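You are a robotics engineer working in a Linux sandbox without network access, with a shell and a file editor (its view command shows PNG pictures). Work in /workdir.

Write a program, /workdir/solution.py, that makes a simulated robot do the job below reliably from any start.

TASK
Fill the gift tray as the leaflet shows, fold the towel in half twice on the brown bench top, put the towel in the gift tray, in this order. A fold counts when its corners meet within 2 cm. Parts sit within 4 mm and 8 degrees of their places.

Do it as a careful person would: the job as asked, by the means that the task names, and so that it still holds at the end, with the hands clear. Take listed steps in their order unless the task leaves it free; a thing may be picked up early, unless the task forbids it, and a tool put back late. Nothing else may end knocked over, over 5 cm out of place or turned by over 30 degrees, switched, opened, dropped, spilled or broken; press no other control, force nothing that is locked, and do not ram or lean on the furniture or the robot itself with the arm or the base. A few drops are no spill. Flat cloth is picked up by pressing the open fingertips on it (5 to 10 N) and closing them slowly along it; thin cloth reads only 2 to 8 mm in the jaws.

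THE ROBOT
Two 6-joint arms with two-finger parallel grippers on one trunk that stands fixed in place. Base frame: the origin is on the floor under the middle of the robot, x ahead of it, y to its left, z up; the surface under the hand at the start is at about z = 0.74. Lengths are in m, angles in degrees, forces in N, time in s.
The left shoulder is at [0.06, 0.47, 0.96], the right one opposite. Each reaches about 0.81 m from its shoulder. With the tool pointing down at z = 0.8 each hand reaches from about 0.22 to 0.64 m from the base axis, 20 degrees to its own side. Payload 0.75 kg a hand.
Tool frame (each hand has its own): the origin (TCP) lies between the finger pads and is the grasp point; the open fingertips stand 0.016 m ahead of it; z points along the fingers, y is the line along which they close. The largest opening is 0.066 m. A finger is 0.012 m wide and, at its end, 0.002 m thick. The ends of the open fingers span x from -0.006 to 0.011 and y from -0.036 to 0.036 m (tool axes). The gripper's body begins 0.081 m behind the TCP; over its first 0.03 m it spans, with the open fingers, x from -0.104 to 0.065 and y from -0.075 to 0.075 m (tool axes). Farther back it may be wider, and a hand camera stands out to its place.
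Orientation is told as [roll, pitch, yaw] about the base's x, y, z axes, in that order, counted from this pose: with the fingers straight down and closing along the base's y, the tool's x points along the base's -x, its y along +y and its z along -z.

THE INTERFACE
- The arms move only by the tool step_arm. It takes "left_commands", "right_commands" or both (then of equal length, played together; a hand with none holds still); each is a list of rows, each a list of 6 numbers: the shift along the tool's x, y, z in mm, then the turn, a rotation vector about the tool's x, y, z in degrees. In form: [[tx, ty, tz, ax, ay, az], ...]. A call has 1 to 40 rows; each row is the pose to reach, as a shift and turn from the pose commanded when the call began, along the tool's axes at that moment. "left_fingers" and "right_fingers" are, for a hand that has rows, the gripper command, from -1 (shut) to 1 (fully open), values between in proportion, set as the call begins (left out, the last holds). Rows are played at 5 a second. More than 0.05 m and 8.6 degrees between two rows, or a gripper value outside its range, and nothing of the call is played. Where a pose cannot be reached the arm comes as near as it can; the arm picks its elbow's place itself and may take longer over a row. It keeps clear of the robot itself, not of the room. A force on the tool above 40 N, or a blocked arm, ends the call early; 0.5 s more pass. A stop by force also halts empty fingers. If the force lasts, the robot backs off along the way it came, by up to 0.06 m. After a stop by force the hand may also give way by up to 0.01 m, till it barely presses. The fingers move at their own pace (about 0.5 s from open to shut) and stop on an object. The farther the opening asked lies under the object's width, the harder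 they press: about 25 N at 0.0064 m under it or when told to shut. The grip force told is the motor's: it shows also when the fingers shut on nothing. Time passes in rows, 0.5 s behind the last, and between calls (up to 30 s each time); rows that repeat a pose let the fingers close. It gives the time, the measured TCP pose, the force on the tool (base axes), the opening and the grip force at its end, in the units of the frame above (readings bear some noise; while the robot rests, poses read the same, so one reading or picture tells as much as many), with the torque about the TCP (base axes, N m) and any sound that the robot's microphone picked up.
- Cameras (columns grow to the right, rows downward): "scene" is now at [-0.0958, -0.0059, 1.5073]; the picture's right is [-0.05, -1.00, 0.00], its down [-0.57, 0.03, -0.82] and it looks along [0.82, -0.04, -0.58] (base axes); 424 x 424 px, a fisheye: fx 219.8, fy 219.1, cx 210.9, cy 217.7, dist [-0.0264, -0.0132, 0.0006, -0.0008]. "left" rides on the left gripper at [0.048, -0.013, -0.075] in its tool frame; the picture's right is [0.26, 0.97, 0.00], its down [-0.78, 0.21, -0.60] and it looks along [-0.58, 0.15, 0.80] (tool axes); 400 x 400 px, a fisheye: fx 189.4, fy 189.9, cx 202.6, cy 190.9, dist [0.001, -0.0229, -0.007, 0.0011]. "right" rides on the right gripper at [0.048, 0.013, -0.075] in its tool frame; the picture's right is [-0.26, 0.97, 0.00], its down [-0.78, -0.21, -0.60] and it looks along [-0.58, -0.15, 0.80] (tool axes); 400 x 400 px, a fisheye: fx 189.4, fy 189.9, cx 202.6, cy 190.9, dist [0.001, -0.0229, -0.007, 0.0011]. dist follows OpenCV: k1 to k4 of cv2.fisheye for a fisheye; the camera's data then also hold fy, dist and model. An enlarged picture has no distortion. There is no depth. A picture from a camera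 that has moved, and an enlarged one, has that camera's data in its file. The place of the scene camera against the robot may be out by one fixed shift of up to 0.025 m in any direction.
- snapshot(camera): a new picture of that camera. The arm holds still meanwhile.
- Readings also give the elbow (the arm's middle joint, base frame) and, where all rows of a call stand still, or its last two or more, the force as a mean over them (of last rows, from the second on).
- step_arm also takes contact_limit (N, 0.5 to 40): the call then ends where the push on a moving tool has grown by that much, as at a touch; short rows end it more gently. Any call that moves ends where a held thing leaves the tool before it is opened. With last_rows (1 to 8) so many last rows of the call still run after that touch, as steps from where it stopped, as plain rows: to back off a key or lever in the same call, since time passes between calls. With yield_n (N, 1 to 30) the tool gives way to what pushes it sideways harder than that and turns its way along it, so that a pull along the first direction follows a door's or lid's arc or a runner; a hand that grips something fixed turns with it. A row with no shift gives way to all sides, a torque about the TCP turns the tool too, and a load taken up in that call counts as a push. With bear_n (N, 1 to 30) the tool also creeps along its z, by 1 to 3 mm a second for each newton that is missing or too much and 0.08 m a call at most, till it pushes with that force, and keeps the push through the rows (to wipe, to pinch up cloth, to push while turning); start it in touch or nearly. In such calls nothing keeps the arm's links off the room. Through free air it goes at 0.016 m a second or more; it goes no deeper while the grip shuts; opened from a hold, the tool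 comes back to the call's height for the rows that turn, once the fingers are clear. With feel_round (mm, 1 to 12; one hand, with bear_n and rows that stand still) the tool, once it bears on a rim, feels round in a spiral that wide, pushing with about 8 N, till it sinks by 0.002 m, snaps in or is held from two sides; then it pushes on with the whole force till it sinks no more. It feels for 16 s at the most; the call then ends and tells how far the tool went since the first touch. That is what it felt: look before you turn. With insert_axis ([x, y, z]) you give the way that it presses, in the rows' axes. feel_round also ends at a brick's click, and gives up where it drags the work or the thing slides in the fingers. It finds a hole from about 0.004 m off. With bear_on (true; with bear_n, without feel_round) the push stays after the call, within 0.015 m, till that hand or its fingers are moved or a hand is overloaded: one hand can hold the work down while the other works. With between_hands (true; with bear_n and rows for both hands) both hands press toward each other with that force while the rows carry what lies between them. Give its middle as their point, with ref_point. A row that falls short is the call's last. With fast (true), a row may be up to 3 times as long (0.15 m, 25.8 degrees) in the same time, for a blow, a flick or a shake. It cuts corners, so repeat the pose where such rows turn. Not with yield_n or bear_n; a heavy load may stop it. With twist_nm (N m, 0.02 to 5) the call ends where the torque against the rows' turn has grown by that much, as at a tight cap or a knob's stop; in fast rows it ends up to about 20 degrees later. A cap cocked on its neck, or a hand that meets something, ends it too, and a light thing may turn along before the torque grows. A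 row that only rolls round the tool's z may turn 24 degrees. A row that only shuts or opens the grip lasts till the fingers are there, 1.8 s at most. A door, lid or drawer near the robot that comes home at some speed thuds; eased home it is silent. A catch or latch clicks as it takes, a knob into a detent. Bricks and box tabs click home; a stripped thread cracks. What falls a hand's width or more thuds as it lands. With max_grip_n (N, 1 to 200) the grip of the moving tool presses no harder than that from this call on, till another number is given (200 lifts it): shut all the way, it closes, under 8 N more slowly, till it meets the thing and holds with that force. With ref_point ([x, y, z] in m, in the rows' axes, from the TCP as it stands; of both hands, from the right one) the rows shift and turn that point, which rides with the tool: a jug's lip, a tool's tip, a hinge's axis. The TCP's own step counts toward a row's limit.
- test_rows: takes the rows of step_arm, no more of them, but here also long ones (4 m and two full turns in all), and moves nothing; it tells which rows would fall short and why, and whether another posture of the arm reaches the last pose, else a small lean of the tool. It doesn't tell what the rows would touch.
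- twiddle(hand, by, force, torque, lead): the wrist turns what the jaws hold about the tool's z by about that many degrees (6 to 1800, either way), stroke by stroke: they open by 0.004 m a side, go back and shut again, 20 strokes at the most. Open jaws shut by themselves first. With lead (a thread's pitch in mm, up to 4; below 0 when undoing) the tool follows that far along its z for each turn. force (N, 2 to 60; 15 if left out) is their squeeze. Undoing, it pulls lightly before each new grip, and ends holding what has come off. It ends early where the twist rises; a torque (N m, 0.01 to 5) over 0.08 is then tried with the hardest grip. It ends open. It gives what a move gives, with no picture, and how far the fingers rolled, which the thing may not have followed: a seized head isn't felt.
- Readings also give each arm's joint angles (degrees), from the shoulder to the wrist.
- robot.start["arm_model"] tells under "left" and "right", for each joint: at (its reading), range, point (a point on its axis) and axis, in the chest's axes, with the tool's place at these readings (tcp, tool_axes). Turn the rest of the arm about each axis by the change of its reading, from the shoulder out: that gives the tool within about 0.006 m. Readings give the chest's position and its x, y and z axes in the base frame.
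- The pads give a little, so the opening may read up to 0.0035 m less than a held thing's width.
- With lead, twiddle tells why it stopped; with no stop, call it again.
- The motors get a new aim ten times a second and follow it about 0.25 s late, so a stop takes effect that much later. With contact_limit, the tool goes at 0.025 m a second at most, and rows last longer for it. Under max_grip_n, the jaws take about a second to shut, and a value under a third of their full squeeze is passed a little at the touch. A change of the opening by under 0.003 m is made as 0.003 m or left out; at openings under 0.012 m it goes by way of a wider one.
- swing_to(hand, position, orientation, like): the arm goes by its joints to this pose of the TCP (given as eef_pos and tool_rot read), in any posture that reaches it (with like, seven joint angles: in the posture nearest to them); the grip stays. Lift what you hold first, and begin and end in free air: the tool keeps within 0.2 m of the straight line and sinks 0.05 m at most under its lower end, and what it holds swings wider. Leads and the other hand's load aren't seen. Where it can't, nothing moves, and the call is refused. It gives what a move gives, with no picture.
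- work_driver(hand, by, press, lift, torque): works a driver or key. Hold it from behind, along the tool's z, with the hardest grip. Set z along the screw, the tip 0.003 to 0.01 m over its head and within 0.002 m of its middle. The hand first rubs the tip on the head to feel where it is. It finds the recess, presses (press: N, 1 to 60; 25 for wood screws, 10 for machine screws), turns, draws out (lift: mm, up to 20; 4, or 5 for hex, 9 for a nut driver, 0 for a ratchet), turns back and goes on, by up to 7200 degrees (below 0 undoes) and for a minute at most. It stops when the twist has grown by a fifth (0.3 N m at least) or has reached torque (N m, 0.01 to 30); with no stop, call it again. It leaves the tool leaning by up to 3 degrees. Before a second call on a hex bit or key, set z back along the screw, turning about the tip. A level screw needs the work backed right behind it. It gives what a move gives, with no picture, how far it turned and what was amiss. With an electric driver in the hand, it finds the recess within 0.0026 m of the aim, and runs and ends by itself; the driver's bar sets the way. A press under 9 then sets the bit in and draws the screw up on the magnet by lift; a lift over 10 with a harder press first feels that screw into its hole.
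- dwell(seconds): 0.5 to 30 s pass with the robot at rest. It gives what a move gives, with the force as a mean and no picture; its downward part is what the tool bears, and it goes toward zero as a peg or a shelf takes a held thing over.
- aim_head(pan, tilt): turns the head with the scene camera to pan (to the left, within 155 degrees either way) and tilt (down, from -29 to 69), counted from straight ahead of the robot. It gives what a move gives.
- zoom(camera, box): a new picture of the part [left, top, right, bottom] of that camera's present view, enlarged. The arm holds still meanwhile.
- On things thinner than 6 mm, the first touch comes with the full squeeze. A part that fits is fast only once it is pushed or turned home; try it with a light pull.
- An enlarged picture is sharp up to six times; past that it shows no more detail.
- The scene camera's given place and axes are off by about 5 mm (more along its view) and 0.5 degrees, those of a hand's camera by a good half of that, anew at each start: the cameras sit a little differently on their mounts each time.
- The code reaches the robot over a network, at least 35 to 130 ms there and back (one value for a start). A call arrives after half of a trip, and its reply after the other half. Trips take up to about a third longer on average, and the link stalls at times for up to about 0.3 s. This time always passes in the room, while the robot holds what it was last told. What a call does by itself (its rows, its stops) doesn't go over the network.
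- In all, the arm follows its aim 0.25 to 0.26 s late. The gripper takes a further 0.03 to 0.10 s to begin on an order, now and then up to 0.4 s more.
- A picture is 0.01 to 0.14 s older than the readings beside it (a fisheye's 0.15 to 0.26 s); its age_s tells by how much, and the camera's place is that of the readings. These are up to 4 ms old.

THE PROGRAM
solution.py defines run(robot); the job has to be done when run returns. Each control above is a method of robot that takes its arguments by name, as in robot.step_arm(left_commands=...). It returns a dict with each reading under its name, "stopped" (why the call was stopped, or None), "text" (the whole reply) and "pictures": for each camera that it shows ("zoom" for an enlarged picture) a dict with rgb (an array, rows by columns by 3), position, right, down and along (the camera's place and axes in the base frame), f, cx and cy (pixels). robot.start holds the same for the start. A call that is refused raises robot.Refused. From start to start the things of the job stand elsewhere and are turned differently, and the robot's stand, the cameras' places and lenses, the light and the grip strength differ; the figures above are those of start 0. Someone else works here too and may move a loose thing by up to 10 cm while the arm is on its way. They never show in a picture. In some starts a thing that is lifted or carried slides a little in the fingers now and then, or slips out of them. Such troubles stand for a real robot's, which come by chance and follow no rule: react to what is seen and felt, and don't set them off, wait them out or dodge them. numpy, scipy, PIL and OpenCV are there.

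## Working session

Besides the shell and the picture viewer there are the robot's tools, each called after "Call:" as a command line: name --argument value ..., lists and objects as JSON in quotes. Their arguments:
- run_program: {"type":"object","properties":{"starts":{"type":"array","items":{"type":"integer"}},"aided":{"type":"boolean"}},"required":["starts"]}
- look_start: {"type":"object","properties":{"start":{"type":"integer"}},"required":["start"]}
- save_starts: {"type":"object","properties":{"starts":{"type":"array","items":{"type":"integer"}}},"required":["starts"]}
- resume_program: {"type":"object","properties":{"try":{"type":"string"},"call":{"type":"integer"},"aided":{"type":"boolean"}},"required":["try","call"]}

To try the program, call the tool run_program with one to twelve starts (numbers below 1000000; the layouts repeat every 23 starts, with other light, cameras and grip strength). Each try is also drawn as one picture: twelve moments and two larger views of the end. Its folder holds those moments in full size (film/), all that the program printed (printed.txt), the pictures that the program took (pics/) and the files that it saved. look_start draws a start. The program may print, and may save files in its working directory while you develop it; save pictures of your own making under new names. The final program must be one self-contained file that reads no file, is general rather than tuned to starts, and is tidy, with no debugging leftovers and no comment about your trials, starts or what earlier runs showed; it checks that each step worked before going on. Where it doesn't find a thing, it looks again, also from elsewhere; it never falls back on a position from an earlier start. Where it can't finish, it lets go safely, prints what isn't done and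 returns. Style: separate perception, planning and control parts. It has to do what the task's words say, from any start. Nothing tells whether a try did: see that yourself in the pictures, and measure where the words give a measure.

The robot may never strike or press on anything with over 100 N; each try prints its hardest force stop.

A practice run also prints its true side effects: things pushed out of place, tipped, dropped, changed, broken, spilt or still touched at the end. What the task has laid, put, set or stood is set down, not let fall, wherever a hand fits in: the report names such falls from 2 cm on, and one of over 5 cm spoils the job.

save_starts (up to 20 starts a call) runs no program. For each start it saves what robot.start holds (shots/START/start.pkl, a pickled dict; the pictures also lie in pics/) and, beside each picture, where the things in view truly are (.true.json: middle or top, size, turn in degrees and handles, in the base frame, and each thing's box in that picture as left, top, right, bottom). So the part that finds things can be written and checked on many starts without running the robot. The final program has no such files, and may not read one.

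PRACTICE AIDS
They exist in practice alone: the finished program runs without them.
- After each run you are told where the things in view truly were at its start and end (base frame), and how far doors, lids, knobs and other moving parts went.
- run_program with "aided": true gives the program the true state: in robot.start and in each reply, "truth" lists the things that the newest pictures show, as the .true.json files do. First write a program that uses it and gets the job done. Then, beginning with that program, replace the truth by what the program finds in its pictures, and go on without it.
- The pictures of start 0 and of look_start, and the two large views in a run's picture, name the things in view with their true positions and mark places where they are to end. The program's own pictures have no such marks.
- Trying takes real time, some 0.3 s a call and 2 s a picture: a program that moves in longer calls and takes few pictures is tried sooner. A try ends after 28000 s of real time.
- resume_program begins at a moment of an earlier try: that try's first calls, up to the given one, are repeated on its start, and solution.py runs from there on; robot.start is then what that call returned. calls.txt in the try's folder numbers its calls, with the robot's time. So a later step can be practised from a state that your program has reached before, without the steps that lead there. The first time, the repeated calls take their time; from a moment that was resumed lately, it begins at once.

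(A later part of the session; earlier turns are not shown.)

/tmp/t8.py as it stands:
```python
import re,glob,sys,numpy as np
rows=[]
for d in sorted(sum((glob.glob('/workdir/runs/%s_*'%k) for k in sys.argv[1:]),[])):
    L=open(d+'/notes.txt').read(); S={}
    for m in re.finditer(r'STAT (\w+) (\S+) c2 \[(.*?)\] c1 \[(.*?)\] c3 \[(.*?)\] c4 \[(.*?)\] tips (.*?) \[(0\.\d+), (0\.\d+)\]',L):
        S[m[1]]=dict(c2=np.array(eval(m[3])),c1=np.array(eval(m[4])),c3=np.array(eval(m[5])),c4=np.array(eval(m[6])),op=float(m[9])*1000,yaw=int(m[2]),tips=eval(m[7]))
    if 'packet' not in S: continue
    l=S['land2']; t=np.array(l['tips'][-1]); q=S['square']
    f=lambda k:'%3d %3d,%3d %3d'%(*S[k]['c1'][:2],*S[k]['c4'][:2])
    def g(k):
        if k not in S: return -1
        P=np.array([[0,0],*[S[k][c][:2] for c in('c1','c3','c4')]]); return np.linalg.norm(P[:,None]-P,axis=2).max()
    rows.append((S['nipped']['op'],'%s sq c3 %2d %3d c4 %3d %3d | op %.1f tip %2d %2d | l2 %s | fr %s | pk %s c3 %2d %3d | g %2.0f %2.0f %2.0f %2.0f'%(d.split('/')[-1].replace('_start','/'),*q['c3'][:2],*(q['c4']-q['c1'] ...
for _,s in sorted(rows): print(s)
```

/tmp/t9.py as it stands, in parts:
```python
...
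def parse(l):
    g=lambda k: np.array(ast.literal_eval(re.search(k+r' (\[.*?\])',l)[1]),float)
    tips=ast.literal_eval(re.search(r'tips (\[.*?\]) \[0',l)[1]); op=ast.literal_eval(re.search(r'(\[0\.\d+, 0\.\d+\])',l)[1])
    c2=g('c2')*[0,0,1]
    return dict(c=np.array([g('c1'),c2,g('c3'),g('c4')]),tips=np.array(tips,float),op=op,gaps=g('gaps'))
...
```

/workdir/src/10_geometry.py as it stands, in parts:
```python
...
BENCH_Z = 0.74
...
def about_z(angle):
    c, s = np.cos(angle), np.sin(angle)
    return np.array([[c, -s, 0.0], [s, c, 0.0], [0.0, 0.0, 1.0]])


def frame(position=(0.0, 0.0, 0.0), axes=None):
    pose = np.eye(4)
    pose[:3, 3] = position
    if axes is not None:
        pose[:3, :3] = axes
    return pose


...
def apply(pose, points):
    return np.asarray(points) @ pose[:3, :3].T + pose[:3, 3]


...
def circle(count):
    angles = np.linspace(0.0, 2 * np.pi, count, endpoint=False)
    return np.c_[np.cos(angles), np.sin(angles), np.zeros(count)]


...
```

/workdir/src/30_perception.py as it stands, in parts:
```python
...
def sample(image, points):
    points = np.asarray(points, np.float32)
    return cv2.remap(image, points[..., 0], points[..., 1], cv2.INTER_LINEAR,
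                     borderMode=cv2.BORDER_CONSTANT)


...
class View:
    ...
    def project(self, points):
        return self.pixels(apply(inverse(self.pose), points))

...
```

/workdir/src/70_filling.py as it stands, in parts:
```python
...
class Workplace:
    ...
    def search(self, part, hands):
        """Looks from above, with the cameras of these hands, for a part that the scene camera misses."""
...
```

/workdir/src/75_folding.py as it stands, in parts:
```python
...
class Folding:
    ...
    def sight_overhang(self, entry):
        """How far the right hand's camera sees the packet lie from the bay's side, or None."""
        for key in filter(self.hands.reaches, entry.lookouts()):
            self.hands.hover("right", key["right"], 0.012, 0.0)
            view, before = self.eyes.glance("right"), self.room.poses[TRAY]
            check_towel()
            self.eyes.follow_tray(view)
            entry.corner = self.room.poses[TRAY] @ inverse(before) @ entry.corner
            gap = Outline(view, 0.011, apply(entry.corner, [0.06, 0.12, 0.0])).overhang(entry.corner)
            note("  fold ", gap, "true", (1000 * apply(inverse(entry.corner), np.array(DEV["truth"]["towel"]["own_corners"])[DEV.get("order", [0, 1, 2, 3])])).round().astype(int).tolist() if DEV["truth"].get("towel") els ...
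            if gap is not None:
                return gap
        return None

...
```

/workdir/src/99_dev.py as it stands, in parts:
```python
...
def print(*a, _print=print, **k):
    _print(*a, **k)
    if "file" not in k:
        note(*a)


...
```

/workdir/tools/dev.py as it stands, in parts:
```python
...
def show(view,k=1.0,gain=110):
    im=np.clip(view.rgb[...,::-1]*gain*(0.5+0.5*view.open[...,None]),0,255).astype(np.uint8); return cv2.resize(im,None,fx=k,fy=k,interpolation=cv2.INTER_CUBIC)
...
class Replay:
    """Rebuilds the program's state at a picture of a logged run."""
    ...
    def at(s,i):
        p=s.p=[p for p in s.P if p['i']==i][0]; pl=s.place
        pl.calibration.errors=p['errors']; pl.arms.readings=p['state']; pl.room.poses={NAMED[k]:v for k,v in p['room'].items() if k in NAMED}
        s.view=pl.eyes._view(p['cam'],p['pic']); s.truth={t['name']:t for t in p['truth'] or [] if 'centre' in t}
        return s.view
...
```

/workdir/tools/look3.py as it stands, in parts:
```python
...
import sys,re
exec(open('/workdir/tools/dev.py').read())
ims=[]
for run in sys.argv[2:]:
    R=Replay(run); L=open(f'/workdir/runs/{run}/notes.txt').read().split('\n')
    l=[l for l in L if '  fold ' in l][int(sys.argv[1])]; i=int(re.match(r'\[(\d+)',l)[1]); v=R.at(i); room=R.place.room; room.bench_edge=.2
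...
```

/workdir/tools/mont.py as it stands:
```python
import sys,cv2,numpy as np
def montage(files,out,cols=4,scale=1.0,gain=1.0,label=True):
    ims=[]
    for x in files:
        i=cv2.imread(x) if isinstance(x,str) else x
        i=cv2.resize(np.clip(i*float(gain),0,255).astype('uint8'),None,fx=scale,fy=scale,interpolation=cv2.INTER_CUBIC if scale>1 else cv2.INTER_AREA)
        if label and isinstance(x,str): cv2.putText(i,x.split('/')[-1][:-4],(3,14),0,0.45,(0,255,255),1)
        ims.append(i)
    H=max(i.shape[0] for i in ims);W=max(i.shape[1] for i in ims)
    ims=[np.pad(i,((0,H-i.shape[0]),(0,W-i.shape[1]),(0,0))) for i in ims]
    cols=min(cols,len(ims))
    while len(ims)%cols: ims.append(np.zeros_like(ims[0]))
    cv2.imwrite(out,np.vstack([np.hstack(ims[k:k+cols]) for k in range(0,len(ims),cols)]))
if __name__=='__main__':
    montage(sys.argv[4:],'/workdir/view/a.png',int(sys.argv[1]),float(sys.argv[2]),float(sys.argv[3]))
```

```bash
cd /workdir && cat tools/logs.py; grep -n "STAT packet" -B3 -A8 runs/101_start149/notes.txt | cut -c1-200; grep -n "" runs/102_start151/calls.txt | sed -n 365,400p
```

```text
import pickle,sys,glob,numpy as np
sys.path.insert(0,'/workdir/tools')
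from mont import montage
import cv2
def unpack(p): return p if p['rgb'].ndim==3 else {**p,'rgb':cv2.imdecode(p['rgb'],1)}
def pics(run):
    out=[]; last=None
    for i,(n,k,r) in enumerate(pickle.load(open(f'/workdir/runs/{run}/log.pkl','rb'))):
        if 'left_eef_pos' in r: last=r
        for c,p in r.get('pictures',{}).items(): out.append(dict(i=i,name=n,cam=k.get('camera',c),pic=unpack(p),errors=r.get('errors'),room=r.get('room'),state=last,truth=r.get('truth')))
    return out
363-[435 879s]   at [(19, 0.0332, [584, 178, 116])]
364-[439 888s]    towel [[522, -37, 21], [523, -33, 3], [530, -35, 8], [548, -45, 18]]
365-[439 888s] SHAPE 2 0.0345 (array([403.1,   3.5, 535.7, -50.7, 627. , 176.1, 500.3, 230.4]), array([143.3, 244.5, 137.9, 246.9]), 67)
366:[440 888s] STAT packet 67 c2 [523, -33, 3] c1 [-4, -1, 21] c3 [1, -7, 8] c4 [-1, -28, 18] tips [] [0.0332, 0.012] gaps [27, 7, 4, 21, 8, 28]
367-[441 888s] find tray (205, 205, array([-0.3,  0.2, -1.1,  1.2, -1.8, -0. ]))
368-[441 888s] entry [ 502.5 -348.7] 124.6029
369-[444 898s]    towel [[522, -37, 21], [523, -33, 3], [530, -35, 8], [548, -45, 18]]
370-[444 898s] corner stack right [535.7 -50.7] [550.1 -51.5]
371-[446 903s]   at [(11, 0.0114, [506, 37, 17])]
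372-[447 908s]   at [(11, 0.0116, [450, 58, 74])]
373-[451 918s]    towel [[450, -22, 20], [453, -17, 3], [459, -22, 8], [472, -37, 18]]
374-[451 918s] SHAPE 2 0.0345 (array([351.4,  52.6, 463. , -39.5, 617.8, 152.8, 516.4, 239.1]), array([144.7, 246.9, 133.1, 248.9]), 50)
375:[452 918s] STAT packet 50 c2 [453, -17, 3] c1 [-6, -1, 20] c3 [0, -8, 8] c4 [-3, -27, 18] tips [] [0.0332, 0.0116] gaps [27, 8, 6, 20, 9, 28]
376-[453 918s] find tray (205, 205, array([-0.3, -1.3, -1.6,  1. , -1.4,  0.7]))
377-[453 918s] entry [ 502.6 -348.4] 124.6126
378-[456 928s]    towel [[450, -22, 20], [453, -17, 3], [459, -22, 8], [472, -37, 18]]
379-[456 928s] corner stack right [463.  -39.5] [472.9 -42.4]
380-[457 931s]   sink 0.04 [ 1.4  1.5  1.4  7.2 -3.  -2.5]
381-[458 933s]   sink 0.022 [ 0.1  0.8 -0.4  8.3 -2.3 -6. ]
382-[459 935s]   sink 0.007 [-1.6 -0.4 -2.2 -0.3  6.8 -0.1]
383-[460 937s]   sink 0.002 [ 5.  -5.9  0.7 -5.6  0.3 -9.7]
365:365 700.1 s step_arm
366:366 701.5 s step_arm
367:367 702.3 s swing_to
368:368 708.9 s step_arm
369:369 710.0 s dwell
370:370 710.0 s snapshot
371:371 711.2 s dwell
372:372 711.2 s snapshot
373:373 717.6 s step_arm
374:374 719.2 s step_arm
375:375 720.2 s step_arm
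376:376 724.4 s step_arm
377:377 727.0 s step_arm
378:378 729.4 s step_arm
379:379 733.2 s step_arm
380:380 735.0 s step_arm
381:381 736.4 s step_arm
382:382 739.6 s step_arm
383:383 748.2 s step_arm
384:384 749.6 s step_arm
385:385 749.7 s snapshot
386:386 749.9 s zoom
387:387 750.0 s zoom
388:388 758.7 s step_arm
389:389 759.8 s dwell
390:390 759.8 s snapshot
391:391 762.4 s step_arm
392:392 764.4 s step_arm
393:393 766.1 s step_arm
394:394 768.5 s step_arm
395:395 770.5 s step_arm
396:396 772.5 s step_arm
397:397 774.4 s step_arm
398:398 776.4 s step_arm
399:399 778.4 s step_arm
400:400 781.0 s step_arm
```

```bash
cd /workdir && cat > /tmp/p1.py <<'EOF'
exec(open('tools/dev.py').read())
import re
out=[]
for run in sys.argv[1:]:
    L=open(f'runs/{run}/notes.txt').read()
    m=re.search(r'\[(\d+) \d+s\] STAT packet (-?\d+)',L); i0=int(m[1]); yaw=np.radians(int(m[2]))
    R=Replay(run)
    zi=[p['i'] for p in R.P if p['i']<=i0 and p['name']=='zoom'][-1]
    hi=[p['i'] for p in R.P if p['i']>i0 and p['cam']=='right'][0]
    row=[]
    for i in (zi,hi):
        v=R.at(i); t=[t for t in R.p['truth'] if t['name']=='towel']
        if t: C=np.array(t[0]['own_corners'])
        c=C[np.argmin(C[:,2])]
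        F=frame([c[0],c[1],BENCH_Z+0.012],about_z(yaw))
        k=0.0005; xs=np.arange(0.1,-0.04,-k); ys=np.arange(0.09,-0.05,-k)
        g=np.stack(np.broadcast_arrays(xs[:,None],ys,0.0),-1)
        im=np.uint8(np.clip(sample(show(v,gain=120),v.project(apply(F,g))),0,255)).copy()
        u=v.project(apply(F,g))
        for q in C:
            d=np.linalg.norm(u-v.project(q[None])[0],axis=2); a,b=np.unravel_index(np.argmin(d),d.shape)
            cv2.circle(im,(int(b),int(a)),2,(0,0,255),-1); cv2.putText(im,str(int(round((q[2]-BENCH_Z)*1000))),(int(b)+3,int(a)+12),0,0.35,(0,255,255),1)
        cv2.putText(im,run[-3:],(3,15),0,0.5,(255,255,255),1)
        row.append(im)
    out.append(np.hstack(row))
while len(out)%3: out.append(0*out[0])
cv2.imwrite('/tmp/p1.png',np.vstack([np.hstack(out[i:i+3]) for i in range(0,len(out),3)]))
EOF
python3 /tmp/p1.py $(ls runs | grep ^101_)
```

```text
(no output)
```

View /tmp/p1.png

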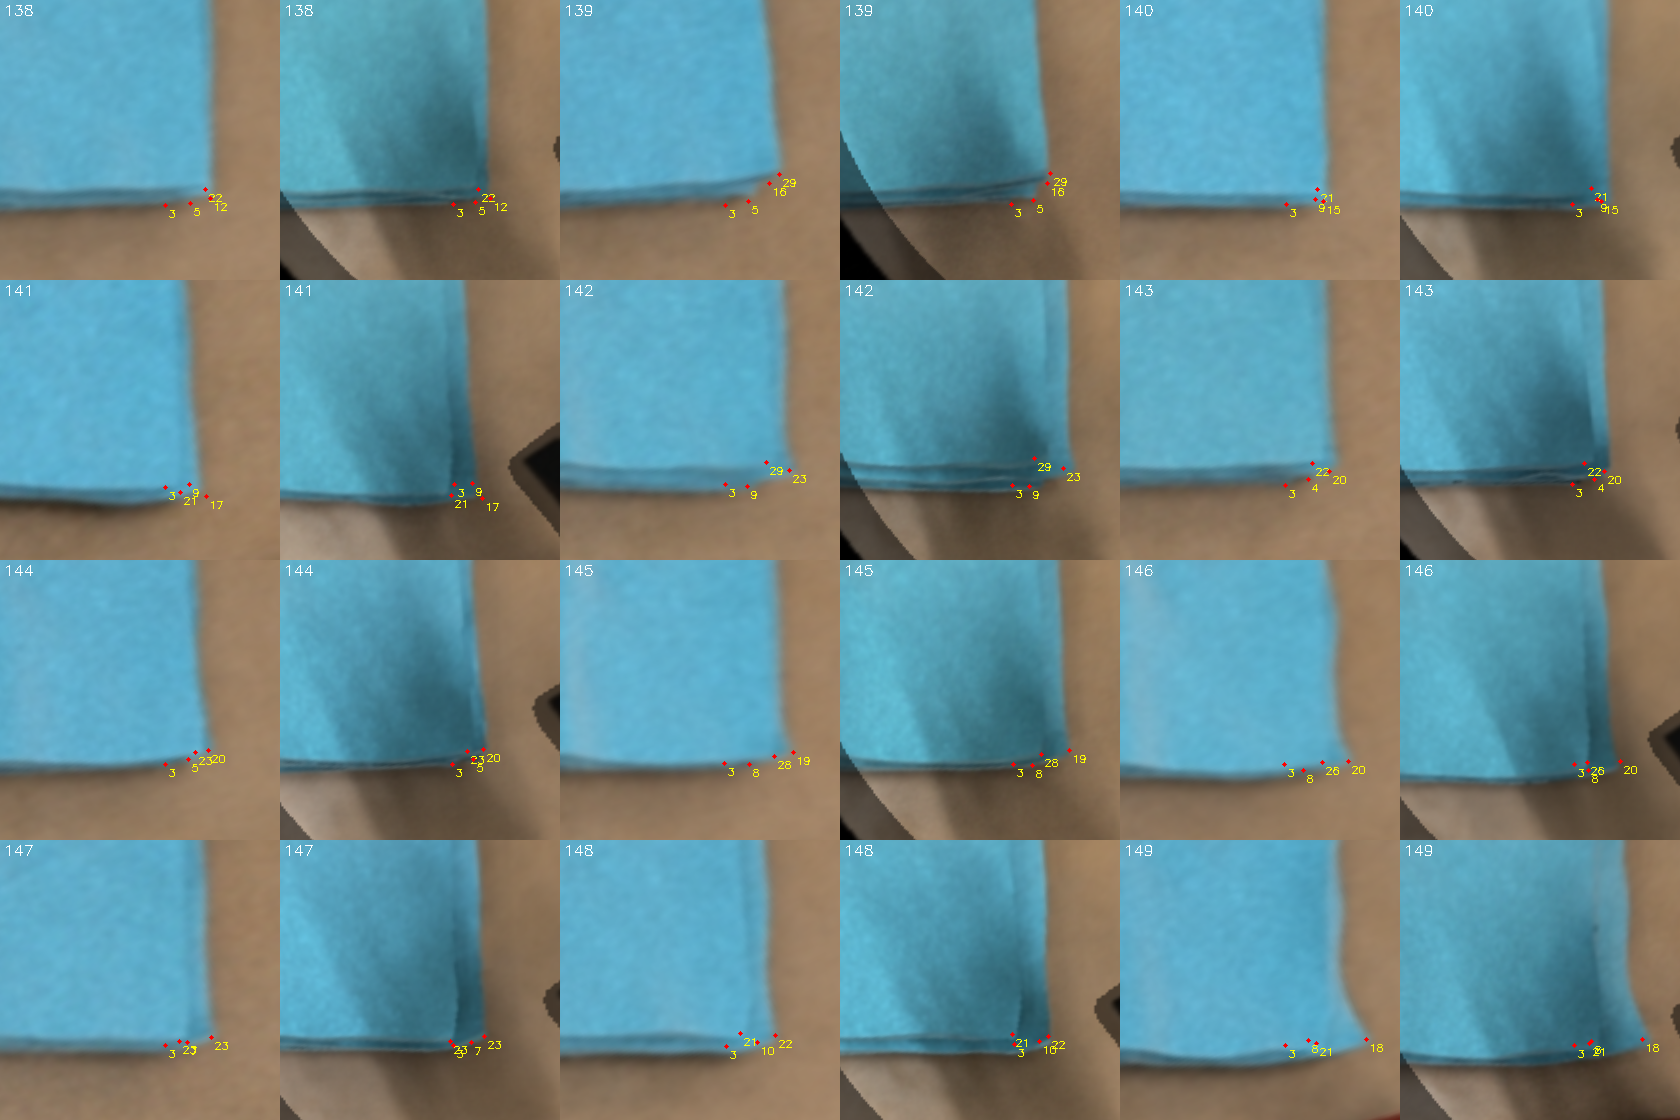

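```bash
cd /workdir && cat /tmp/full.txt | tr '\n' ' ' | cut -c1-1500; echo; for r in 094 095 096 097 098 099 100 101; do f=$(ls -d runs/${r}_* | head -1); echo $r $(ls -d runs/${r}_* | wc -l) $(grep -h "^LANDING\|^SIDE_INSET\|^LOWERING" $f/solution.py | tr '\n' ' '); done; python3 /tmp/t8.py 096 097 098 099 100 | sort
```

```text
runs/069_start0 runs/069_start10 runs/069_start12 runs/069_start13 runs/069_start16 runs/069_start18 runs/069_start21 runs/069_start3 runs/069_start4 runs/069_start6 runs/069_start8 runs/078_start1 runs/078_start10 runs/078_start11 runs/078_start14 runs/078_start15 runs/078_start16 runs/078_start20 runs/078_start21 runs/078_start22 runs/078_start6 runs/078_start9 runs/082_start0 runs/082_start12 runs/082_start17 runs/082_start18 runs/082_start19 runs/082_start2 runs/082_start21 runs/082_start3 runs/082_start4 runs/082_start5 runs/082_start7 runs/082_start8 runs/084_start24 runs/084_start29 runs/084_start32 runs/084_start33 runs/084_start34 runs/084_start36 runs/084_start37 runs/084_start38 runs/084_start39 runs/084_start42 runs/084_start43 runs/084_start45 runs/092_start47 runs/092_start48 runs/092_start50 runs/092_start52 runs/092_start54 runs/092_start57 runs/092_start58 runs/092_start59 runs/092_start60 runs/092_start62 runs/092_start67 runs/092_start68 runs/095_start69 runs/095_start72 runs/095_start74 runs/095_start76 runs/095_start78 runs/095_start79 runs/095_start81 runs/095_start84 runs/095_start86 runs/095_start87 runs/095_start88 runs/095_start89 runs/096_start100 runs/096_start103 runs/096_start104 runs/096_start105 runs/096_start106 runs/096_start108 runs/096_start113 runs/096_start114 runs/096_start93 runs/096_start94 runs/096_start96 runs/096_start98 runs/099_start115 runs/099_start116 runs/099_start118 runs/099_start120 runs/099_start123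 runs/099_start125 runs/

094 1 LANDING = {"left": (0.008, -0.022), "right": (-0.003, 0.002)} LOWERING = ((0.087, 0.082, 15, 35), (0.056, 0.055, 30, 35), (0.035, 0.026, 40, 30)) SIDE_INSET, SIDE_SPAN = 0.028, 0.19
095 12 LANDING = {"left": (0.008, -0.022), "right": (-0.003, 0.002)} LOWERING = ((0.087, 0.082, 15, 35), (0.056, 0.055, 30, 35), (0.035, 0.026, 40, 30)) SIDE_INSET, SIDE_SPAN = 0.026, 0.2
096 12 LANDING = {"left": (0.008, -0.022), "right": (-0.003, 0.002)} LOWERING = ((0.087, 0.082, 15, 35), (0.056, 0.055, 30, 35), (0.035, 0.026, 40, 30)) SIDE_INSET, SIDE_SPAN = 0.021, 0.2
097 1 LANDING = {"left": (0.008, -0.022), "right": (-0.003, 0.002)} LOWERING = ((0.087, 0.082, 15, 35), (0.056, 0.055, 30, 35), (0.035, 0.026, 40, 30)) SIDE_INSET, SIDE_SPAN = 0.021, 0.2
098 1 LANDING = {"left": (0.008, -0.022), "right": (-0.003, 0.002)} LOWERING = ((0.087, 0.082, 15, 35), (0.056, 0.055, 30, 35), (0.035, 0.026, 40, 30)) SIDE_INSET, SIDE_SPAN = 0.021, 0.2
099 12 LANDING = {"left": (0.008, -0.022), "right": (-0.003, 0.002)} LOWERING = ((0.087, 0.082, 15, 35), (0.056, 0.055, 30, 35), (0.035, 0.026, 40, 30)) SIDE_INSET, SIDE_SPAN = 0.016, 0.2
100 12 LANDING = {"left": (0.008, -0.022), "right": (-0.003, 0.002)} LOWERING = ((0.087, 0.082, 15, 35), (0.056, 0.055, 30, 35), (0.035, 0.026, 40, 30)) SIDE_INSET, SIDE_SPAN = 0.019, 0.2
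101 12 LANDING = {"left": (0.008, -0.022), "right": (-0.003, 0.002)} LOWERING = ((0.087, 0.082, 15, 35), (0.056, 0.055, 30, 35), (0.035, 0.026, 40, 30)) SIDE_INSET, SIDE_SPAN = 0.0175, 0.2Traceback (most recent call last):
  File "/tmp/t8.py", line 8, in <module>
    l=S['land2']; t=np.array(l['tips'][-1]); q=S['square']
      ~^^^^^^^^^
KeyError: 'land2'
```

```bash
cd /workdir && python3 /tmp/t8.py 095 099 100 | sort; python3 /tmp/t8.py 092 | sort
```

```text
095/69 sq c3  0  -9 c4   2 -14 | op 6.7 tip 28 17 | l2  23  13,  8  18 | fr  15  -6, 10  -5 | pk  12  -7, 10  -6 c3 -1  -9 | g 16 14 22 25
095/72 sq c3 -1  -6 c4   3 -15 | op 4.3 tip 25 22 | l2  35  16, 25  20 | fr  13   0,  8 -11 | pk   9   2,  9 -13 c3 -1  -6 | g 15 16 17 23
095/74 sq c3  7  -2 c4   6  -5 | op 6.5 tip 26 30 | l2  29  30,  4  24 | fr  12  11,  8  -6 | pk   5  13, 10  -6 c3  6  -2 | g 17 20 16  8
095/76 sq c3  9  -7 c4   2 -17 | op 7.0 tip 22 18 | l2  24  14, 16  20 | fr  16   1,  3  -4 | pk   1   7,  4  -6 c3  8  -8 | g 16 17 23  8
095/78 sq c3  6 -11 c4  -1 -19 | op 6.7 tip 25 21 | l2  23  16, 12  25 | fr  15   0,  2   0 | pk   3   6,  3  -2 c3  5 -12 | g 15 18 19  9
095/79 sq c3 -1  -3 c4  -4  -8 | op 4.2 tip 28 26 | l2  39  21, 27  20 | fr  24  -9, 21 -25 | pk  15 -12, 20 -27 c3 -2  -5 | g 33 34 35 22
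095/81 sq c3 -1 -13 c4 -11 -12 | op 6.5 tip 22 20 | l2  34  15, 18  26 | fr  25  -3,  9  -6 | pk  25  -3,  9  -6 c3  0 -12 | g 27 27 29 31
095/84 sq c3 -4  -4 c4  -2 -14 | op 7.0 tip 21 24 | l2  25  24, 13  24 | fr  14   8,  4  -4 | pk   2  11,  6  -5 c3 -4  -5 | g 23 17 16 11
095/86 sq c3  2  -9 c4   2 -19 | op 6.5 tip 26 19 | l2  32  13, 11  19 | fr  13  -5,  9 -13 | pk  13  -6, 10 -13 c3  2  -9 | g 16 16 21 10
095/87 sq c3  2 -11 c4  -4 -21 | op 6.7 tip 27 20 | l2  31   8, 16  21 | fr  23  -8, 11  -7 | pk   7  -1,  9 -10 c3  1 -13 | g 24 13 21 12
095/88 sq c3  5  -8 c4   6 -12 | op 7.0 tip 24 25 | l2  33  20, 11  16 | fr  18   5,  7 -10 | pk  11   7,  9 -10 c3  3  -6 | g 19 17 17  9
095/89 sq c3  7 -12 c4   0 -23 | op 4.8 tip 24 16 | l2  32  15, 18  19 | fr  13  -1,  6  -4 | pk  -4   5,  4  -5 c3  6 -12 | g 14 20 22  8
099/115 sq c3  5 -12 c4  -3 -24 | op 6.7 tip 16 12 | l2  19  12, -6  21 | fr   9  -8, -7  -7 | pk   0  -7, -5  -8 c3  5 -14 | g 16 15 17 10
099/116 sq c3 -2  -7 c4   2 -17 | op 7.1 tip 20 25 | l2  27  24,  4  24 | fr  18   7,  4  -6 | pk   6   8,  4  -6 c3 -2  -7 | g 24 17 19  9
099/118 sq c3 -2  -8 c4   2 -14 | op 5.8 tip 15 22 | l2  20  21,  8  24 | fr  13  11,  0  -1 | pk   1  13,  1  -3 c3 -1 -10 | g 24 23 25 14
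099/120 sq c3  0  -5 c4   0  -9 | op 7.3 tip 14 25 | l2  17  27,  8  26 | fr   5   9, -4   1 | pk  -2  10, -2   0 c3  0  -6 | g 17 16 25 14
099/123 sq c3  2  -5 c4   2 -18 | op 7.5 tip 14 24 | l2  24  19, 11  23 | fr   9  -1,  0  -2 | pk   0   4,  3  -3 c3  1  -6 | g  9 10 16  9
099/125 sq c3  0 -10 c4  -5 -14 | op 4.0 tip 18 20 | l2  25  18, 11  20 | fr  18   8,  0  -3 | pk   0  12,  0  -2 c3  1 -10 | g 25 22 22  9
099/126 sq c3 -1  -7 c4   0 -10 | op 7.1 tip 13 19 | l2  19  21, 13  21 | fr   9   8, -2  -7 | pk  -2  11, -1  -7 c3 -2  -7 | g 19 18 21 13
099/127 sq c3 -3  -5 c4  -1  -9 | op 4.2 tip 13 27 | l2  23  25, 11  28 | fr   2  11, -5  -2 | pk -14  18, -4  -1 c3 -3  -6 | g 18 26 22 21
099/132 sq c3  0  -4 c4   3 -13 | op 7.2 tip 14 28 | l2  17  21, -9  22 | fr  -2   9,-10  -4 | pk  -7  11, -7  -5 c3  0  -4 | g 15 17 16  8
099/133 sq c3 -2  -6 c4  -2 -16 | op 6.7 tip 12 30 | l2  19  23,  5  26 | fr   9   6, -1  -2 | pk  -2  10, -2  -2 c3 -1  -6 | g 16 16 21  9
099/134 sq c3  2  -7 c4   0 -13 | op 7.3 tip 15 29 | l2  22  22,  9  25 | fr   6   5, -4  -9 | pk   0   7, -2 -10 c3  2  -7 | g 17 17 23 12
099/136 sq c3 -2 -12 c4   1 -16 | op 4.2 tip 13 23 | l2  20  20,  4  25 | fr   8   5,-10  -3 | pk -13  14, -9  -1 c3 -1 -12 | g 20 29 37 27
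100/117 sq c3  5 -12 c4   2 -20 | op 5.0 tip 16  9 | l2  21  14,  0  18 | fr   6  -4, -6  -6 | pk  -7  -3, -6  -7 c3  4 -13 | g 13 15 17 10
100/119 sq c3  1  -6 c4  -4 -16 | op 4.4 tip 16 11 | l2  21  12,  9  16 | fr   3   1, -3 -11 | pk  -2   2, -3 -10 c3 -2  -7 | g 13 12 216 216
100/121 sq c3  1  -7 c4   4 -15 | op 6.8 tip 20 15 | l2  19  14, 10  23 | fr   9  -2,  0  -4 | pk   2   4,  0  -5 c3  1  -8 | g 10 12 17 12
100/124 sq c3  1 -10 c4   1 -17 | op 4.7 tip 18 15 | l2  15  11,  5  24 | fr  10  -3, -4   0 | pk  -4   4, -7  -2 c3  0 -11 | g 14 16 17 13
100/128 sq c3 15  -6 c4  12 -13 | op 6.0 tip 21 18 | l2  30  12, 20   7 | fr   7  -1, 21 -15 | pk  -1   2, 23 -14 c3 14  -6 | g 26 29 28 28
100/129 sq c3 -2  -3 c4   2 -14 | op 6.2 tip 16 15 | l2  22  16,  5   4 | fr   5   3,  1 -15 | pk  -3   6,  0 -14 c3 -3  -5 | g 18 20 20 15
100/130 sq c3  1  -9 c4  -4 -16 | op 4.5 tip 19 21 | l2  23  20,  7  26 | fr  12   4,  0   4 | pk   1   6,  0   2 c3  2 -11 | g 17 17 20  9
100/131 sq c3  3 -11 c4  -4 -22 | op 4.4 tip 19 12 | l2  28  11, 11  20 | fr   8   4,  1  -8 | pk  -8  11,  2  -9 c3  3 -12 | g 16 25 26 13
100/137 sq c3  2 -13 c4  -5 -25 | op 5.3 tip 20 12 | l2  24  13, -6  24 | fr   7 -10, -8  -6 | pk  -2  -4, -7  -4 c3  1 -16 | g 17 16 23 12
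100/150 sq c3 -3  -3 c4   3 -13 | op 6.8 tip 18 23 | l2  24  22, 14  23 | fr  13   9,  6  -2 | pk   3  10,  7  -2 c3 -3  -4 | g 20 15 12 10
092/47 sq c3  2  -7 c4   2 -14 | op 5.6 tip 29 28 | l2  30  26, 24  18 | fr  17   9, -4  -9 | pk -13  25, -5  -8 c3  0  -8 | g 28 35 -1 34
092/48 sq c3  1  -9 c4   2 -19 | op 6.5 tip 27 24 | l2  37  24, 19   6 | fr  13  -5,  2 -18 | pk  -1  -6,  1 -18 c3 -1 -10 | g 18 18 -1 22
092/50 sq c3  1  -9 c4 -10   1 | op 5.9 tip 27 28 | l2  34  28, 25  23 | fr  17  -4,  9 -23 | pk  -4  -5,  7 -30 c3 -2  -2 | g 25 31 -1 31
092/52 sq c3 -1  -8 c4  -4 -20 | op 6.4 tip 24 17 | l2  27  19, 13  25 | fr   7  -3, -4 -10 | pk  -7   2, -5 -11 c3 -1 -11 | g 13 14 -1 26
092/54 sq c3 -3  -4 c4   0 -15 | op 7.8 tip 22 31 | l2  25  21, 16  28 | fr   6   7,  1  -6 | pk  -6   8,  1  -6 c3 -3  -3 | g 14 16 -1 19
092/57 sq c3  3  -8 c4  -1 -11 | op 6.3 tip 27 27 | l2  35  25, 24  24 | fr  16  -1,  5 -15 | pk  -7   3,  2 -14 c3  0  -9 | g 18 19 -1 21
092/58 sq c3 -2 -10 c4   2 -18 | op 7.4 tip 21 25 | l2  34  24, 10  37 | fr  12  -5,-18  -7 | pk  -5  -5,-15  -6 c3 -3 -11 | g 30 16 -1 -1
092/60 sq c3 -2  -5 c4  -3 -12 | op 8.1 tip 30 23 | l2  32  18, 21  20 | fr  18   4,  0 -14 | pk  -8  12,  0 -15 c3 -2  -7 | g 25 28 -1 31
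092/62 sq c3  2   0 c4   4  -4 | op 6.5 tip 26 30 | l2  31  28, 24  23 | fr  16   6, 14 -14 | pk   2   8, 16 -13 c3  1   0 | g 20 25 -1 23
092/68 sq c3  0 -11 c4  -8 -11 | op 5.1 tip 29 26 | l2  18  16, -7  25 | fr  14 -11, -3 -10 | pk   3  -7, -4  -9 c3  1 -13 | g 18 13 -1 21
```

```bash
cd /workdir && cat /tmp/t11.py; python3 /tmp/t11.py 099 100 101; for r in 100_start119 101_start145; do grep -A22 "STAT packet" runs/$r/notes.txt | grep "STAT\| at \|pinched\|pressed" | tail -14 | cut -c1-210; done
```

```text
import re,glob,ast,numpy as np
np.set_printoptions(linewidth=200,suppress=True,precision=2)
exec(open('/tmp/t9.py').read().split('out=[]')[0])
rows=[]
for f in sorted(glob.glob('/workdir/runs/09[5-9]_start*/notes.txt')+glob.glob('/workdir/runs/1*_start*/notes.txt')):
    S={}; T=open(f).read().split('\n')
    for k,l in enumerate(T):
        m=re.search(r'STAT (\w+) (\S+) c2 (\[.*?\])',l)
        if m: S[m[1]]=parse(l); S[m[1]].update(k=k,yaw=np.radians(float(m[2])),c2=np.array(eval(m[3])[:2],float))
    if 'carried' not in S or not len(S['lifted']['tips']): continue
    P=S['packet']; k=P['k']; Rm=np.array([[np.cos(P['yaw']),-np.sin(P['yaw'])],[np.sin(P['yaw']),np.cos(P['yaw'])]])
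    arr=[np.array(eval('['+a+']')) for a in re.findall(r'array\(\[(.*?)\]\)',[l for l in T[:k] if 'SHAPE' in l][-1])]
    cs=[l for l in T[k:S['scooped']['k']] if 'corner stack' in l][-1]; a,b=[(np.array(x.split(),float)-P['c2'])@Rm for x in re.findall(r'\[([^\]s]*)\]',cs)[-2:]]
    raised=[l for l in T[:S['raised']['k']] if 'corner stack right' in l][-1]
    L=S['lifted']; d=L['c'][:,:2]-L['tips'][-1,:2]; lat=d@[-np.sin(np.radians(39)),np.cos(np.radians(39))]; al=d@[np.cos(np.radians(39)),np.sin(np.radians(39))]
    rows.append((f.split('/')[-2],*b,arr[1][0],P['c'][2,1],P['c'][3,1],P['c'][0,1],*lat,*al,S['carried']['gaps'].max(),S['end']['gaps'].max() if 'end' in S else 99,P['gaps'].max()))
A=np.array([r[1:] for r in rows]); names='sx sy width c3y c4y c1y lat1 lat2 lat3 lat4 al1 al2 al3 al4 carried end pk'.split()
print(names); print(A.mean(0)); print(A.std(0)); print('batch101',A[-12:].mean(0))
for t in ('lat2','lat3','sy'):
    y=A[:,names.index(t)]; print(t,dict(zip(names[:6],np.corrcoef(A[:,:6].T,y)[-1,:6].round(2).tolist())))
for cols in ([2],[1],[0,1]):
    X=np.c_[A[:,cols],np.ones(len(A))]; c=np.linalg.lstsq(X,A[:,7],rcond=None)[0]; print(cols,c,(A[:,7]-X@c).std())
for r in sorted(rows,key=lambda r:-r[8])[:12]: print(r[0],np.array(r[1:]).round().astype(int))
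['sx', 'sy', 'width', 'c3y', 'c4y', 'c1y', 'lat1', 'lat2', 'lat3', 'lat4', 'al1', 'al2', 'al3', 'al4', 'carried', 'end', 'pk']
[ -2.83 -14.07 141.29  -8.16  -7.74   4.22   3.49   6.21  -2.03  -1.96 -24.17  -3.86  -6.86 -19.33  32.03  20.52  17.57]
[ 3.49  5.08  5.37  3.2   5.76  6.14 10.04  5.04  6.61  9.28  5.5   3.25  5.26  6.38 18.08 36.74  4.87]
batch101 [ -2.25 -17.7  143.62  -8.67 -12.67   1.33   5.58   9.97   1.65  -0.35 -25.29  -6.62  -6.28 -17.44  39.83  28.92  16.5 ]
lat2 {'sx': 0.27, 'sy': -0.78, 'width': 0.09, 'c3y': -0.06, 'c4y': -0.43, 'c1y': -0.28}
lat3 {'sx': 0.03, 'sy': -0.63, 'width': 0.29, 'c3y': 0.49, 'c4y': -0.49, 'c1y': 0.03}
sy {'sx': 0.18, 'sy': 1.0, 'width': -0.02, 'c3y': 0.21, 'c4y': 0.52, 'c1y': 0.38}
[2] [ 0.08 -5.5 ] 5.023452675162493
[1] [-0.77 -4.61] 3.18302832278155
[0, 1] [ 0.62 -0.85 -3.94] 2.370228991370206
101_start139 [  4 -16 145 -10 -11  -4   6  17   0  -3 -33  -7  -4 -18  46  20  13]
101_start142 [ -2 -26 144  -6 -15   1   5  17  13  -6 -19  -7 -15 -19  37  14  17]
100_start119 [ -4 -21 145  -7 -10   2  13  17  12   8 -16   0  -4 -13  80 216  12]
101_start149 [ -7 -32 145  -8 -27  -1  13  16  13   5 -29 -15  -5 -17  37  12  28]
101_start144 [  1 -15 136 -10  -7   2   3  15   1   4 -23  -4  -3 -12  34   9  12]
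101_start145 [  0 -24 139  -8 -20  -3  13  14  11   3 -27 -17  -6 -18 145 209  20]
095_start72 [ -2 -21 145  -6 -13   2  -2  14   5 -12 -23  -6 -10 -26  40  22  16]
096_start93 [  4 -10 144  -1  -8  12  23  13  14   2 -29  -9 -14 -18  30  22  21]
099_start126 [ -4 -19 145  -7  -7  11  26  12   9  19 -23  -1  -5 -23  30  13  18]
100_start129 [ -5 -18 148  -5 -14   6  10  12   6  -4 -19  -3  -6  -9  31  15  20]
101_start138 [  2 -14 146 -11 -15  -4   1  11  -4  -7 -26  -8  -7 -12  37  11  15]
095_start79 [ -4 -18 142  -5 -27 -12 -20   9   3 -20 -26  -5 -10 -24  37  23  33]
[374 715s] STAT packet 69 c2 [512, -33, 3] c1 [-2, 2, 21] c3 [-2, -7, 9] c4 [-3, -10, 20] tips [] [0.033, 0.0122] gaps [12, 7, 3, 3, 9, 10]
[383 735s]   pressed right 0.3482 [2.2 1.2 1.5] tilt 33.5292 reach 13.475
[388 746s]   pinched right 0.0107
[391 748s] STAT scooped 69 c2 [497, 11, 11] c1 [-8, -10, 35] c3 [1, -6, 18] c4 [-2, -14, 29] tips [[11, -13, 12]] [0.033, 0.0103] gaps [6, 6, 13, 8, 10, 14]
[392 752s]   at [(11, 0.0101, [516, 45, 130])]
[393 752s] STAT lifted 69 c2 [500, 40, 129] c1 [-10, -13, 150] c3 [0, -6, 135] c4 [-4, -15, 146] tips [[11, -13, 130]] [0.033, 0.0101] gaps [6, 6, 17, 10, 12, 16]
[394 758s]   at [(16, 0.0097, [518, 47, 382])]
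[396 768s]   at [(26, 0.0084, [276, -243, 258])]
[397 768s] STAT carried 128 c2 [322, -287, 99] c1 [77, 19, 287] c3 [67, 15, 270] c4 [76, 14, 281] tips [] [0.033, 0.0084] gaps [5, 69, 80, 9, 11, 77]
[399 778s]   at [(29, 0.0083, [514, -429, 16])]
[400 778s] STAT land3 128 c2 [369, -369, 7] c1 [-135, -76, 48] c3 [-136, -76, 27] c4 [-132, -79, 42] tips [[-137, -77, 16]] [0.033, 0.0083] gaps [4, 156, 155, 5, 1, 154]
[403 785s]   at [(23, 0.0332, [525, -433, 104])]
[404 785s] STAT in 128 c2 [369, -369, 7] c1 [-188, -84, 25] c3 [-188, -107, 8] c4 [-188, -107, 14] tips [[-146, -83, 104]] [0.033, 0.0332] gaps [23, 216, 206, 0, 23, 216]
[338 671s] STAT packet 71 c2 [538, -80, 3] c1 [-1, -3, 28] c3 [-2, -8, 8] c4 [3, -20, 19] tips [] [0.0328, 0.0121] gaps [18, 8, 3, 13, 5, 20]
[347 691s]   pressed right -2.9967 [ 2.3 -2.3  1.6] tilt 33.5292 reach 15.2661
[352 702s]   pinched right 0.0083
[355 704s] STAT scooped 71 c2 [532, -47, 10] c1 [-7, -5, 53] c3 [10, 4, 16] c4 [8, -7, 33] tips [[22, -1, 14]] [0.0328, 0.0082] gaps [14, 11, 9, 12, 19, 10]
[356 708s]   at [(13, 0.0082, [542, 2, 137])]
[357 708s] STAT lifted 71 c2 [535, -18, 131] c1 [-7, -7, 177] c3 [10, 5, 139] c4 [6, -9, 156] tips [[22, 0, 137]] [0.0328, 0.0082] gaps [14, 11, 10, 15, 21, 11]
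[358 714s]   at [(19, 0.008, [544, 5, 387])]
[361 727s]   at [(20, 0.0071, [267, -384, 262])]
[362 727s] STAT carried -178 c2 [402, -407, 108] c1 [145, -11, 305] c3 [124, -18, 272] c4 [138, -23, 285] tips [] [0.0328, 0.0071] gaps [13, 126, 145, 15, 22, 140]
[364 737s]   at [(19, 0.007, [555, -303, 15])]
[365 737s] STAT land3 -178 c2 [427, -359, 7] c1 [-135, -52, 65] c3 [-142, -47, 24] c4 [-134, -57, 40] tips [[-130, -52, 15]] [0.0328, 0.007] gaps [5, 149, 144, 12, 8, 145]
[368 743s]   at [(20, 0.0332, [565, -292, 102])]
[369 743s] STAT in -178 c2 [428, -359, 7] c1 [-185, -48, 37] c3 [-184, -71, 7] c4 [-187, -82, 15] tips [[-139, -62, 102]] [0.0328, 0.0332] gaps [34, 198, 191, 11, 23, 204]
```

```bash
cd /workdir && cat > /tmp/t12.py <<'EOF'
import re,glob,ast,numpy as np
np.set_printoptions(linewidth=200,suppress=True,precision=2)
exec(open('/tmp/t9.py').read().split('out=[]')[0])
rows=[]
for f in sorted(glob.glob('/workdir/runs/09[5-9]_start*/notes.txt')+glob.glob('/workdir/runs/1*_start*/notes.txt')):
    S={}; T=open(f).read().split('\n')
    for k,l in enumerate(T):
        m=re.search(r'STAT (\w+) (\S+) c2 (\[.*?\])',l)
        if m and not (m[1]=='packet' and 'packet' in S): S[m[1]]=parse(l); S[m[1]].update(k=k,yaw=np.radians(float(m[2])),c2=np.array(eval(m[3])[:2],float))
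    if 'packet' not in S or 'raised' not in S: continue
    P=S['packet']; k=P['k']; Rm=np.array([[np.cos(P['yaw']),-np.sin(P['yaw'])],[np.sin(P['yaw']),np.cos(P['yaw'])]])
    arr=[np.array(eval('['+a+']')) for a in re.findall(r'array\(\[(.*?)\]\)',[l for l in T[:k] if 'SHAPE' in l][-1])]
    cs=[l for l in T[k:] if 'corner stack' in l][0]; a,b=[(np.array(x.split(),float)-P['c2'])@Rm for x in re.findall(r'\[([^\]s]*)\]',cs)[-2:]]
    raised=[l for l in T[:S['raised']['k']] if 'corner stack right' in l][-1]
    if 'None' in raised: print(f,'none'); continue
    r=(np.array(re.findall(r'\[([^\]s]*)\]',raised)[-1].split(),float)-P['c2'])@Rm
    creep=(S['raised']['c2']-P['c2'])@Rm
    rows.append((f.split('/')[-2],*a,*b,*r,*creep,*arr[1][[0,2]],P['c'][2,1],P['c'][3,1],P['c'][0,1],P['gaps'].max()))
A=np.array([r[1:] for r in rows]); names='scx scy hx hy rx ry crx cry w0 w2 c3y c4y c1y pk'.split()
print(names); print(A.mean(0)); print(A.std(0))
print(np.corrcoef(A.T)[[names.index(n) for n in ('c4y','c1y','pk')]])
for r in sorted(rows,key=lambda r:-r[-1])[:16]: print(r[0],np.array(r[1:]).round().astype(int))
EOF
python3 /tmp/t12.py
```

```text
['scx', 'scy', 'hx', 'hy', 'rx', 'ry', 'crx', 'cry', 'w0', 'w2', 'c3y', 'c4y', 'c1y', 'pk']
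[ -4.44 -10.47  -2.83 -14.08   0.92 -12.66   1.18   0.79 141.27 133.88  -8.14  -7.76   4.22  17.57]
[3.83 4.77 3.49 5.12 2.78 4.7  1.65 1.86 5.35 4.   3.21 5.82 6.14 4.87]
[[ 0.05  0.6  -0.01  0.53  0.13 -0.    0.27 -0.15 -0.25 -0.06 -0.22  1.    0.52 -0.32]
 [-0.18  0.64 -0.18  0.38 -0.12  0.42  0.08  0.19  0.33 -0.12  0.39  0.52  1.    0.17]
 [-0.36 -0.06 -0.3  -0.12 -0.31  0.24 -0.3   0.25  0.23  0.2   0.14 -0.32  0.17  1.  ]]
095_start79 [ -7 -20  -4 -18   0  -6   0   1 142 136  -5 -27 -12  33]
099_start136 [-15  -8  -9 -15   0 -13   1   4 143 138 -12  -1  14  29]
100_start128 [  1  -8   1  -4   4 -13   2   1 138 141  -6 -14   2  28]
101_start149 [-11 -19  -6 -32  -5 -11  -5   8 143 138  -7 -28  -1  28]
095_start81 [ -6 -14  -5 -14  -4 -15   0  -1 142 133 -12  -6  -3  27]
099_start127 [-13  -4 -12 -12  -3  -9   1   4 140 138  -6  -1  18  26]
100_start131 [ -8 -14  -7 -17   0 -18   0  -1 147 132 -12  -9  11  25]
096_start104 [ -6  -7  -4 -13  -4  -9   0   1 145 138  -7  -6   4  23]
099_start118 [ -2  -6  -1 -10   4 -11   4  -1 141 137 -10  -3  13  23]
099_start125 [ -2  -7   0 -12   2 -13   0   0 142 133 -10  -2  12  22]
096_start93 [  3  -6   4 -10   4  -1   0   3 144 133  -1  -8  12  21]
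095_start74 [ -1  -5   0 -12   1  -8   1   0 140 134  -2  -6  13  20]
095_start89 [ -3  -7  -3 -17  -1 -19   1   0 140 138 -12  -5   5  20]
100_start129 [ -6 -12  -5 -18  -2 -14   0   2 148 131  -5 -14   6  20]
101_start145 [ -3 -17   0 -24   3 -15   1   1 139 134  -8 -20  -3  20]
095_start78 [ -3  -5   0 -14   4 -14   3  -1 133 137 -12  -2   6  18]
```

```bash
cd /workdir && cat >> /tmp/t12.py <<'EOF'
print()
rows=[]
for f in sorted(glob.glob('/workdir/runs/09[5-9]_start*/notes.txt')+glob.glob('/workdir/runs/1*_start*/notes.txt')):
    S={}; T=open(f).read().split('\n'); npk=0
    for k,l in enumerate(T):
        m=re.search(r'STAT (\w+) (\S+) c2 (\[.*?\])',l)
        if m: S[m[1]]=parse(l); S[m[1]].update(k=k,yaw=np.radians(float(m[2])),c2=np.array(eval(m[3])[:2],float)); npk+=m[1]=='packet'
    if 'carried' not in S or not len(S['lifted']['tips']) or npk>1: continue
    P=S['packet']; k=P['k']; Rm=np.array([[np.cos(P['yaw']),-np.sin(P['yaw'])],[np.sin(P['yaw']),np.cos(P['yaw'])]])
    arr=[np.array(eval('['+a+']')) for a in re.findall(r'array\(\[(.*?)\]\)',[l for l in T[:k] if 'SHAPE' in l][-1])]
    cs=[l for l in T[k:S['scooped']['k']] if 'corner stack' in l][-1]; a,b=[(np.array(x.split(),float)-P['c2'])@Rm for x in re.findall(r'\[([^\]s]*)\]',cs)[-2:]]
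    raised=[l for l in T[:S['raised']['k']] if 'corner stack right' in l][-1]
    r=(np.array(re.findall(r'\[([^\]s]*)\]',raised)[-1].split(),float)-P['c2'])@Rm
    L=S['lifted']; d=L['c'][:,:2]-L['tips'][-1,:2]; lat=d@[-np.sin(np.radians(39)),np.cos(np.radians(39))]; al=d@[np.cos(np.radians(39)),np.sin(np.radians(39))]
    rows.append((f.split('/')[-2],*(b-r),*(b-a),arr[1][0],lat[1],al[1],lat[0],lat[2],lat[3]))
A=np.array([r[1:] for r in rows]); names='hrx hry hsx hsy w lat2 al2 lat1 lat3 lat4'.split()
print(len(A),names,A.mean(0),A.std(0)); print(np.corrcoef(A.T)[5:7])
for cols in ([1],[0,1],[1,3],[0,1,2,3]):
    X=np.c_[A[:,cols],np.ones(len(A))]; c=np.linalg.lstsq(X,A[:,5],rcond=None)[0]; print(cols,c,(A[:,5]-X@c).std())
for r in sorted(rows,key=lambda r:-r[6]): print(r[0],np.array(r[1:]).round().astype(int))
EOF
python3 /tmp/t12.py | tail -62
```

```text
 [-0.06  0.4  -0.05  0.03 -0.16 -0.21  1.   -0.1  -0.27  0.09]]
[1] [-0.55  5.45] 4.3342004231575135
[0, 1] [ 0.29 -0.53  6.56] 4.246805373812222
[1, 3] [-0.44 -0.5   3.85] 3.9708430054030033
[0, 1, 2, 3] [ 0.29 -0.41  0.07 -0.5   4.88] 3.8722671898309233
101_start139 [ -1  -3   0  -2 145  17  -7   6   0  -3]
101_start142 [ -2  -8   4  -5 144  17  -7   5  13  -6]
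100_start119 [ -2  -1   2  -6 145  17   0  13  12   8]
101_start144 [ -1  -3   3 -10 136  15  -4   3   1   4]
101_start145 [ -3  -9   3  -7 139  14 -17  13  11   3]
095_start72 [ -4  -9   3 -10 145  14  -6  -2   5 -12]
096_start93 [  1  -9   1  -4 144  13  -9  23  14   2]
099_start126 [ -2  -2   3  -7 145  12  -1  26   9  19]
100_start129 [ -3  -4   1  -6 148  12  -3  10   6  -4]
101_start138 [ -2  -2   1   1 146  11  -8   1  -4  -7]
095_start79 [ -4 -12   3   2 142   9  -5 -20   3 -20]
095_start89 [ -2   2   0 -10 140   9  -2  13  -8   7]
100_start137 [-10  -3   2   0 134   9  -3   7  -3   9]
101_start140 [ -4   1   1  -4 144   9  -3   0   1  -5]
100_start121 [ -4   0   2   0 144   9   1   0  -4   4]
099_start134 [ -7  -5   1  -5 147   8  -8  12   2   1]
096_start94 [ -4   3   1  -8 130   8  -3  12  -9   3]
101_start143 [ -2  -2   1  -3 146   8  -3   3  -5   2]
096_start113 [ -2   1   2  -7 129   7  -4  18  -7   4]
099_start125 [ -2   1   3  -5 142   7  -4  10  -5  14]
095_start74 [ -2  -4   1  -7 140   7  -2  10   2  -5]
096_start108 [ -4  -6   1  -6 140   7  -2   8   6   5]
096_start96 [ -5  -2   0  -4 146   7  -2  -2   2  -4]
101_start148 [ -6   1   1  -2 148   7  -4   4  -2  -5]
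100_start117 [ -9   6   2  -2 136   7   3   6  -7   2]
100_start150 [ -5  -5   0  -4 146   6  -1   2   4  -5]
100_start131 [ -7   1   1  -3 147   6  -3  14  -4  -5]
095_start78 [ -4   0   2  -9 133   6  -4  -9  -9  -5]
096_start104 [  0  -4   2  -6 145   6  -4  -7   3   6]
096_start105 [ -2  -6   2  -4 145   6  -7   5  -2  -4]
095_start86 [ -3   0  -1   0 141   5  -2 -13  -5 -20]
099_start136 [ -9  -2   5  -7 143   5  -2  22  -4   9]
096_start106 [ -2  -2   2  -2 148   5  -3   1  -2  -9]
101_start146 [ -3  -5   1  -4 133   5  -3   4   2   1]
099_start115 [ -7   9  -1   0 139   5  -5   4 -12   6]
096_start98 [ -4   0   0  -8 129   5  -1  -8  -3  -6]
095_start69 [ -3   3   4   3 134   5  -3  -8  -2  -8]
099_start116 [ -4   2   1  -4 139   4  -7  12  -3  -5]
096_start114 [ -3   5   1  -1 131   4   0  -6  -5 -11]
096_start103 [ -1   1   3  -7 139   4  -3   4  -4  -5]
100_start130 [  0  -1   1  -3 137   4  -3  12  -8   4]
099_start118 [ -5   1   1  -5 141   3  -4   3  -5   7]
101_start147 [ -8  -2   3  -1 148   3  -4   5  -4   5]
099_start120 [ -3  -1   1  -2 145   3  -2   7  -5  11]
099_start127 [ -9  -3   1  -9 140   3  -2  14   1  14]
100_start124 [ -9   0   2  -4 134   2  -1  10 -10   2]
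095_start76 [ -1   5   1  -1 144   1  -3   2 -10   4]
095_start81 [ -1   1   1  -1 142   1   1 -13  -7 -17]
099_start123 [ -4   3   2  -2 134   0  -2  -7  -8  -6]
095_start87 [ -4   4   1  -3 137   0  -6 -18 -13 -23]
095_start84 [ -1   1   2  -2 145   0  -1  -7  -4 -11]
095_start88 [  1  -2   4   0 145   0  -3  -4  -8 -14]
096_start100 [ -3  -6   1   5 137   0  -4 -21  -4 -23]
100_start128 [ -3   9   0   4 138  -2  -4  -4 -10 -21]
101_start141 [-14  -2   2  -3 149  -2  -5  10  -7   3]
099_start133 [  1   1   2   3 146  -3  -5   3 -10   1]
099_start132 [-11   1   0   1 149  -4  -7   0  -8  -7]
```

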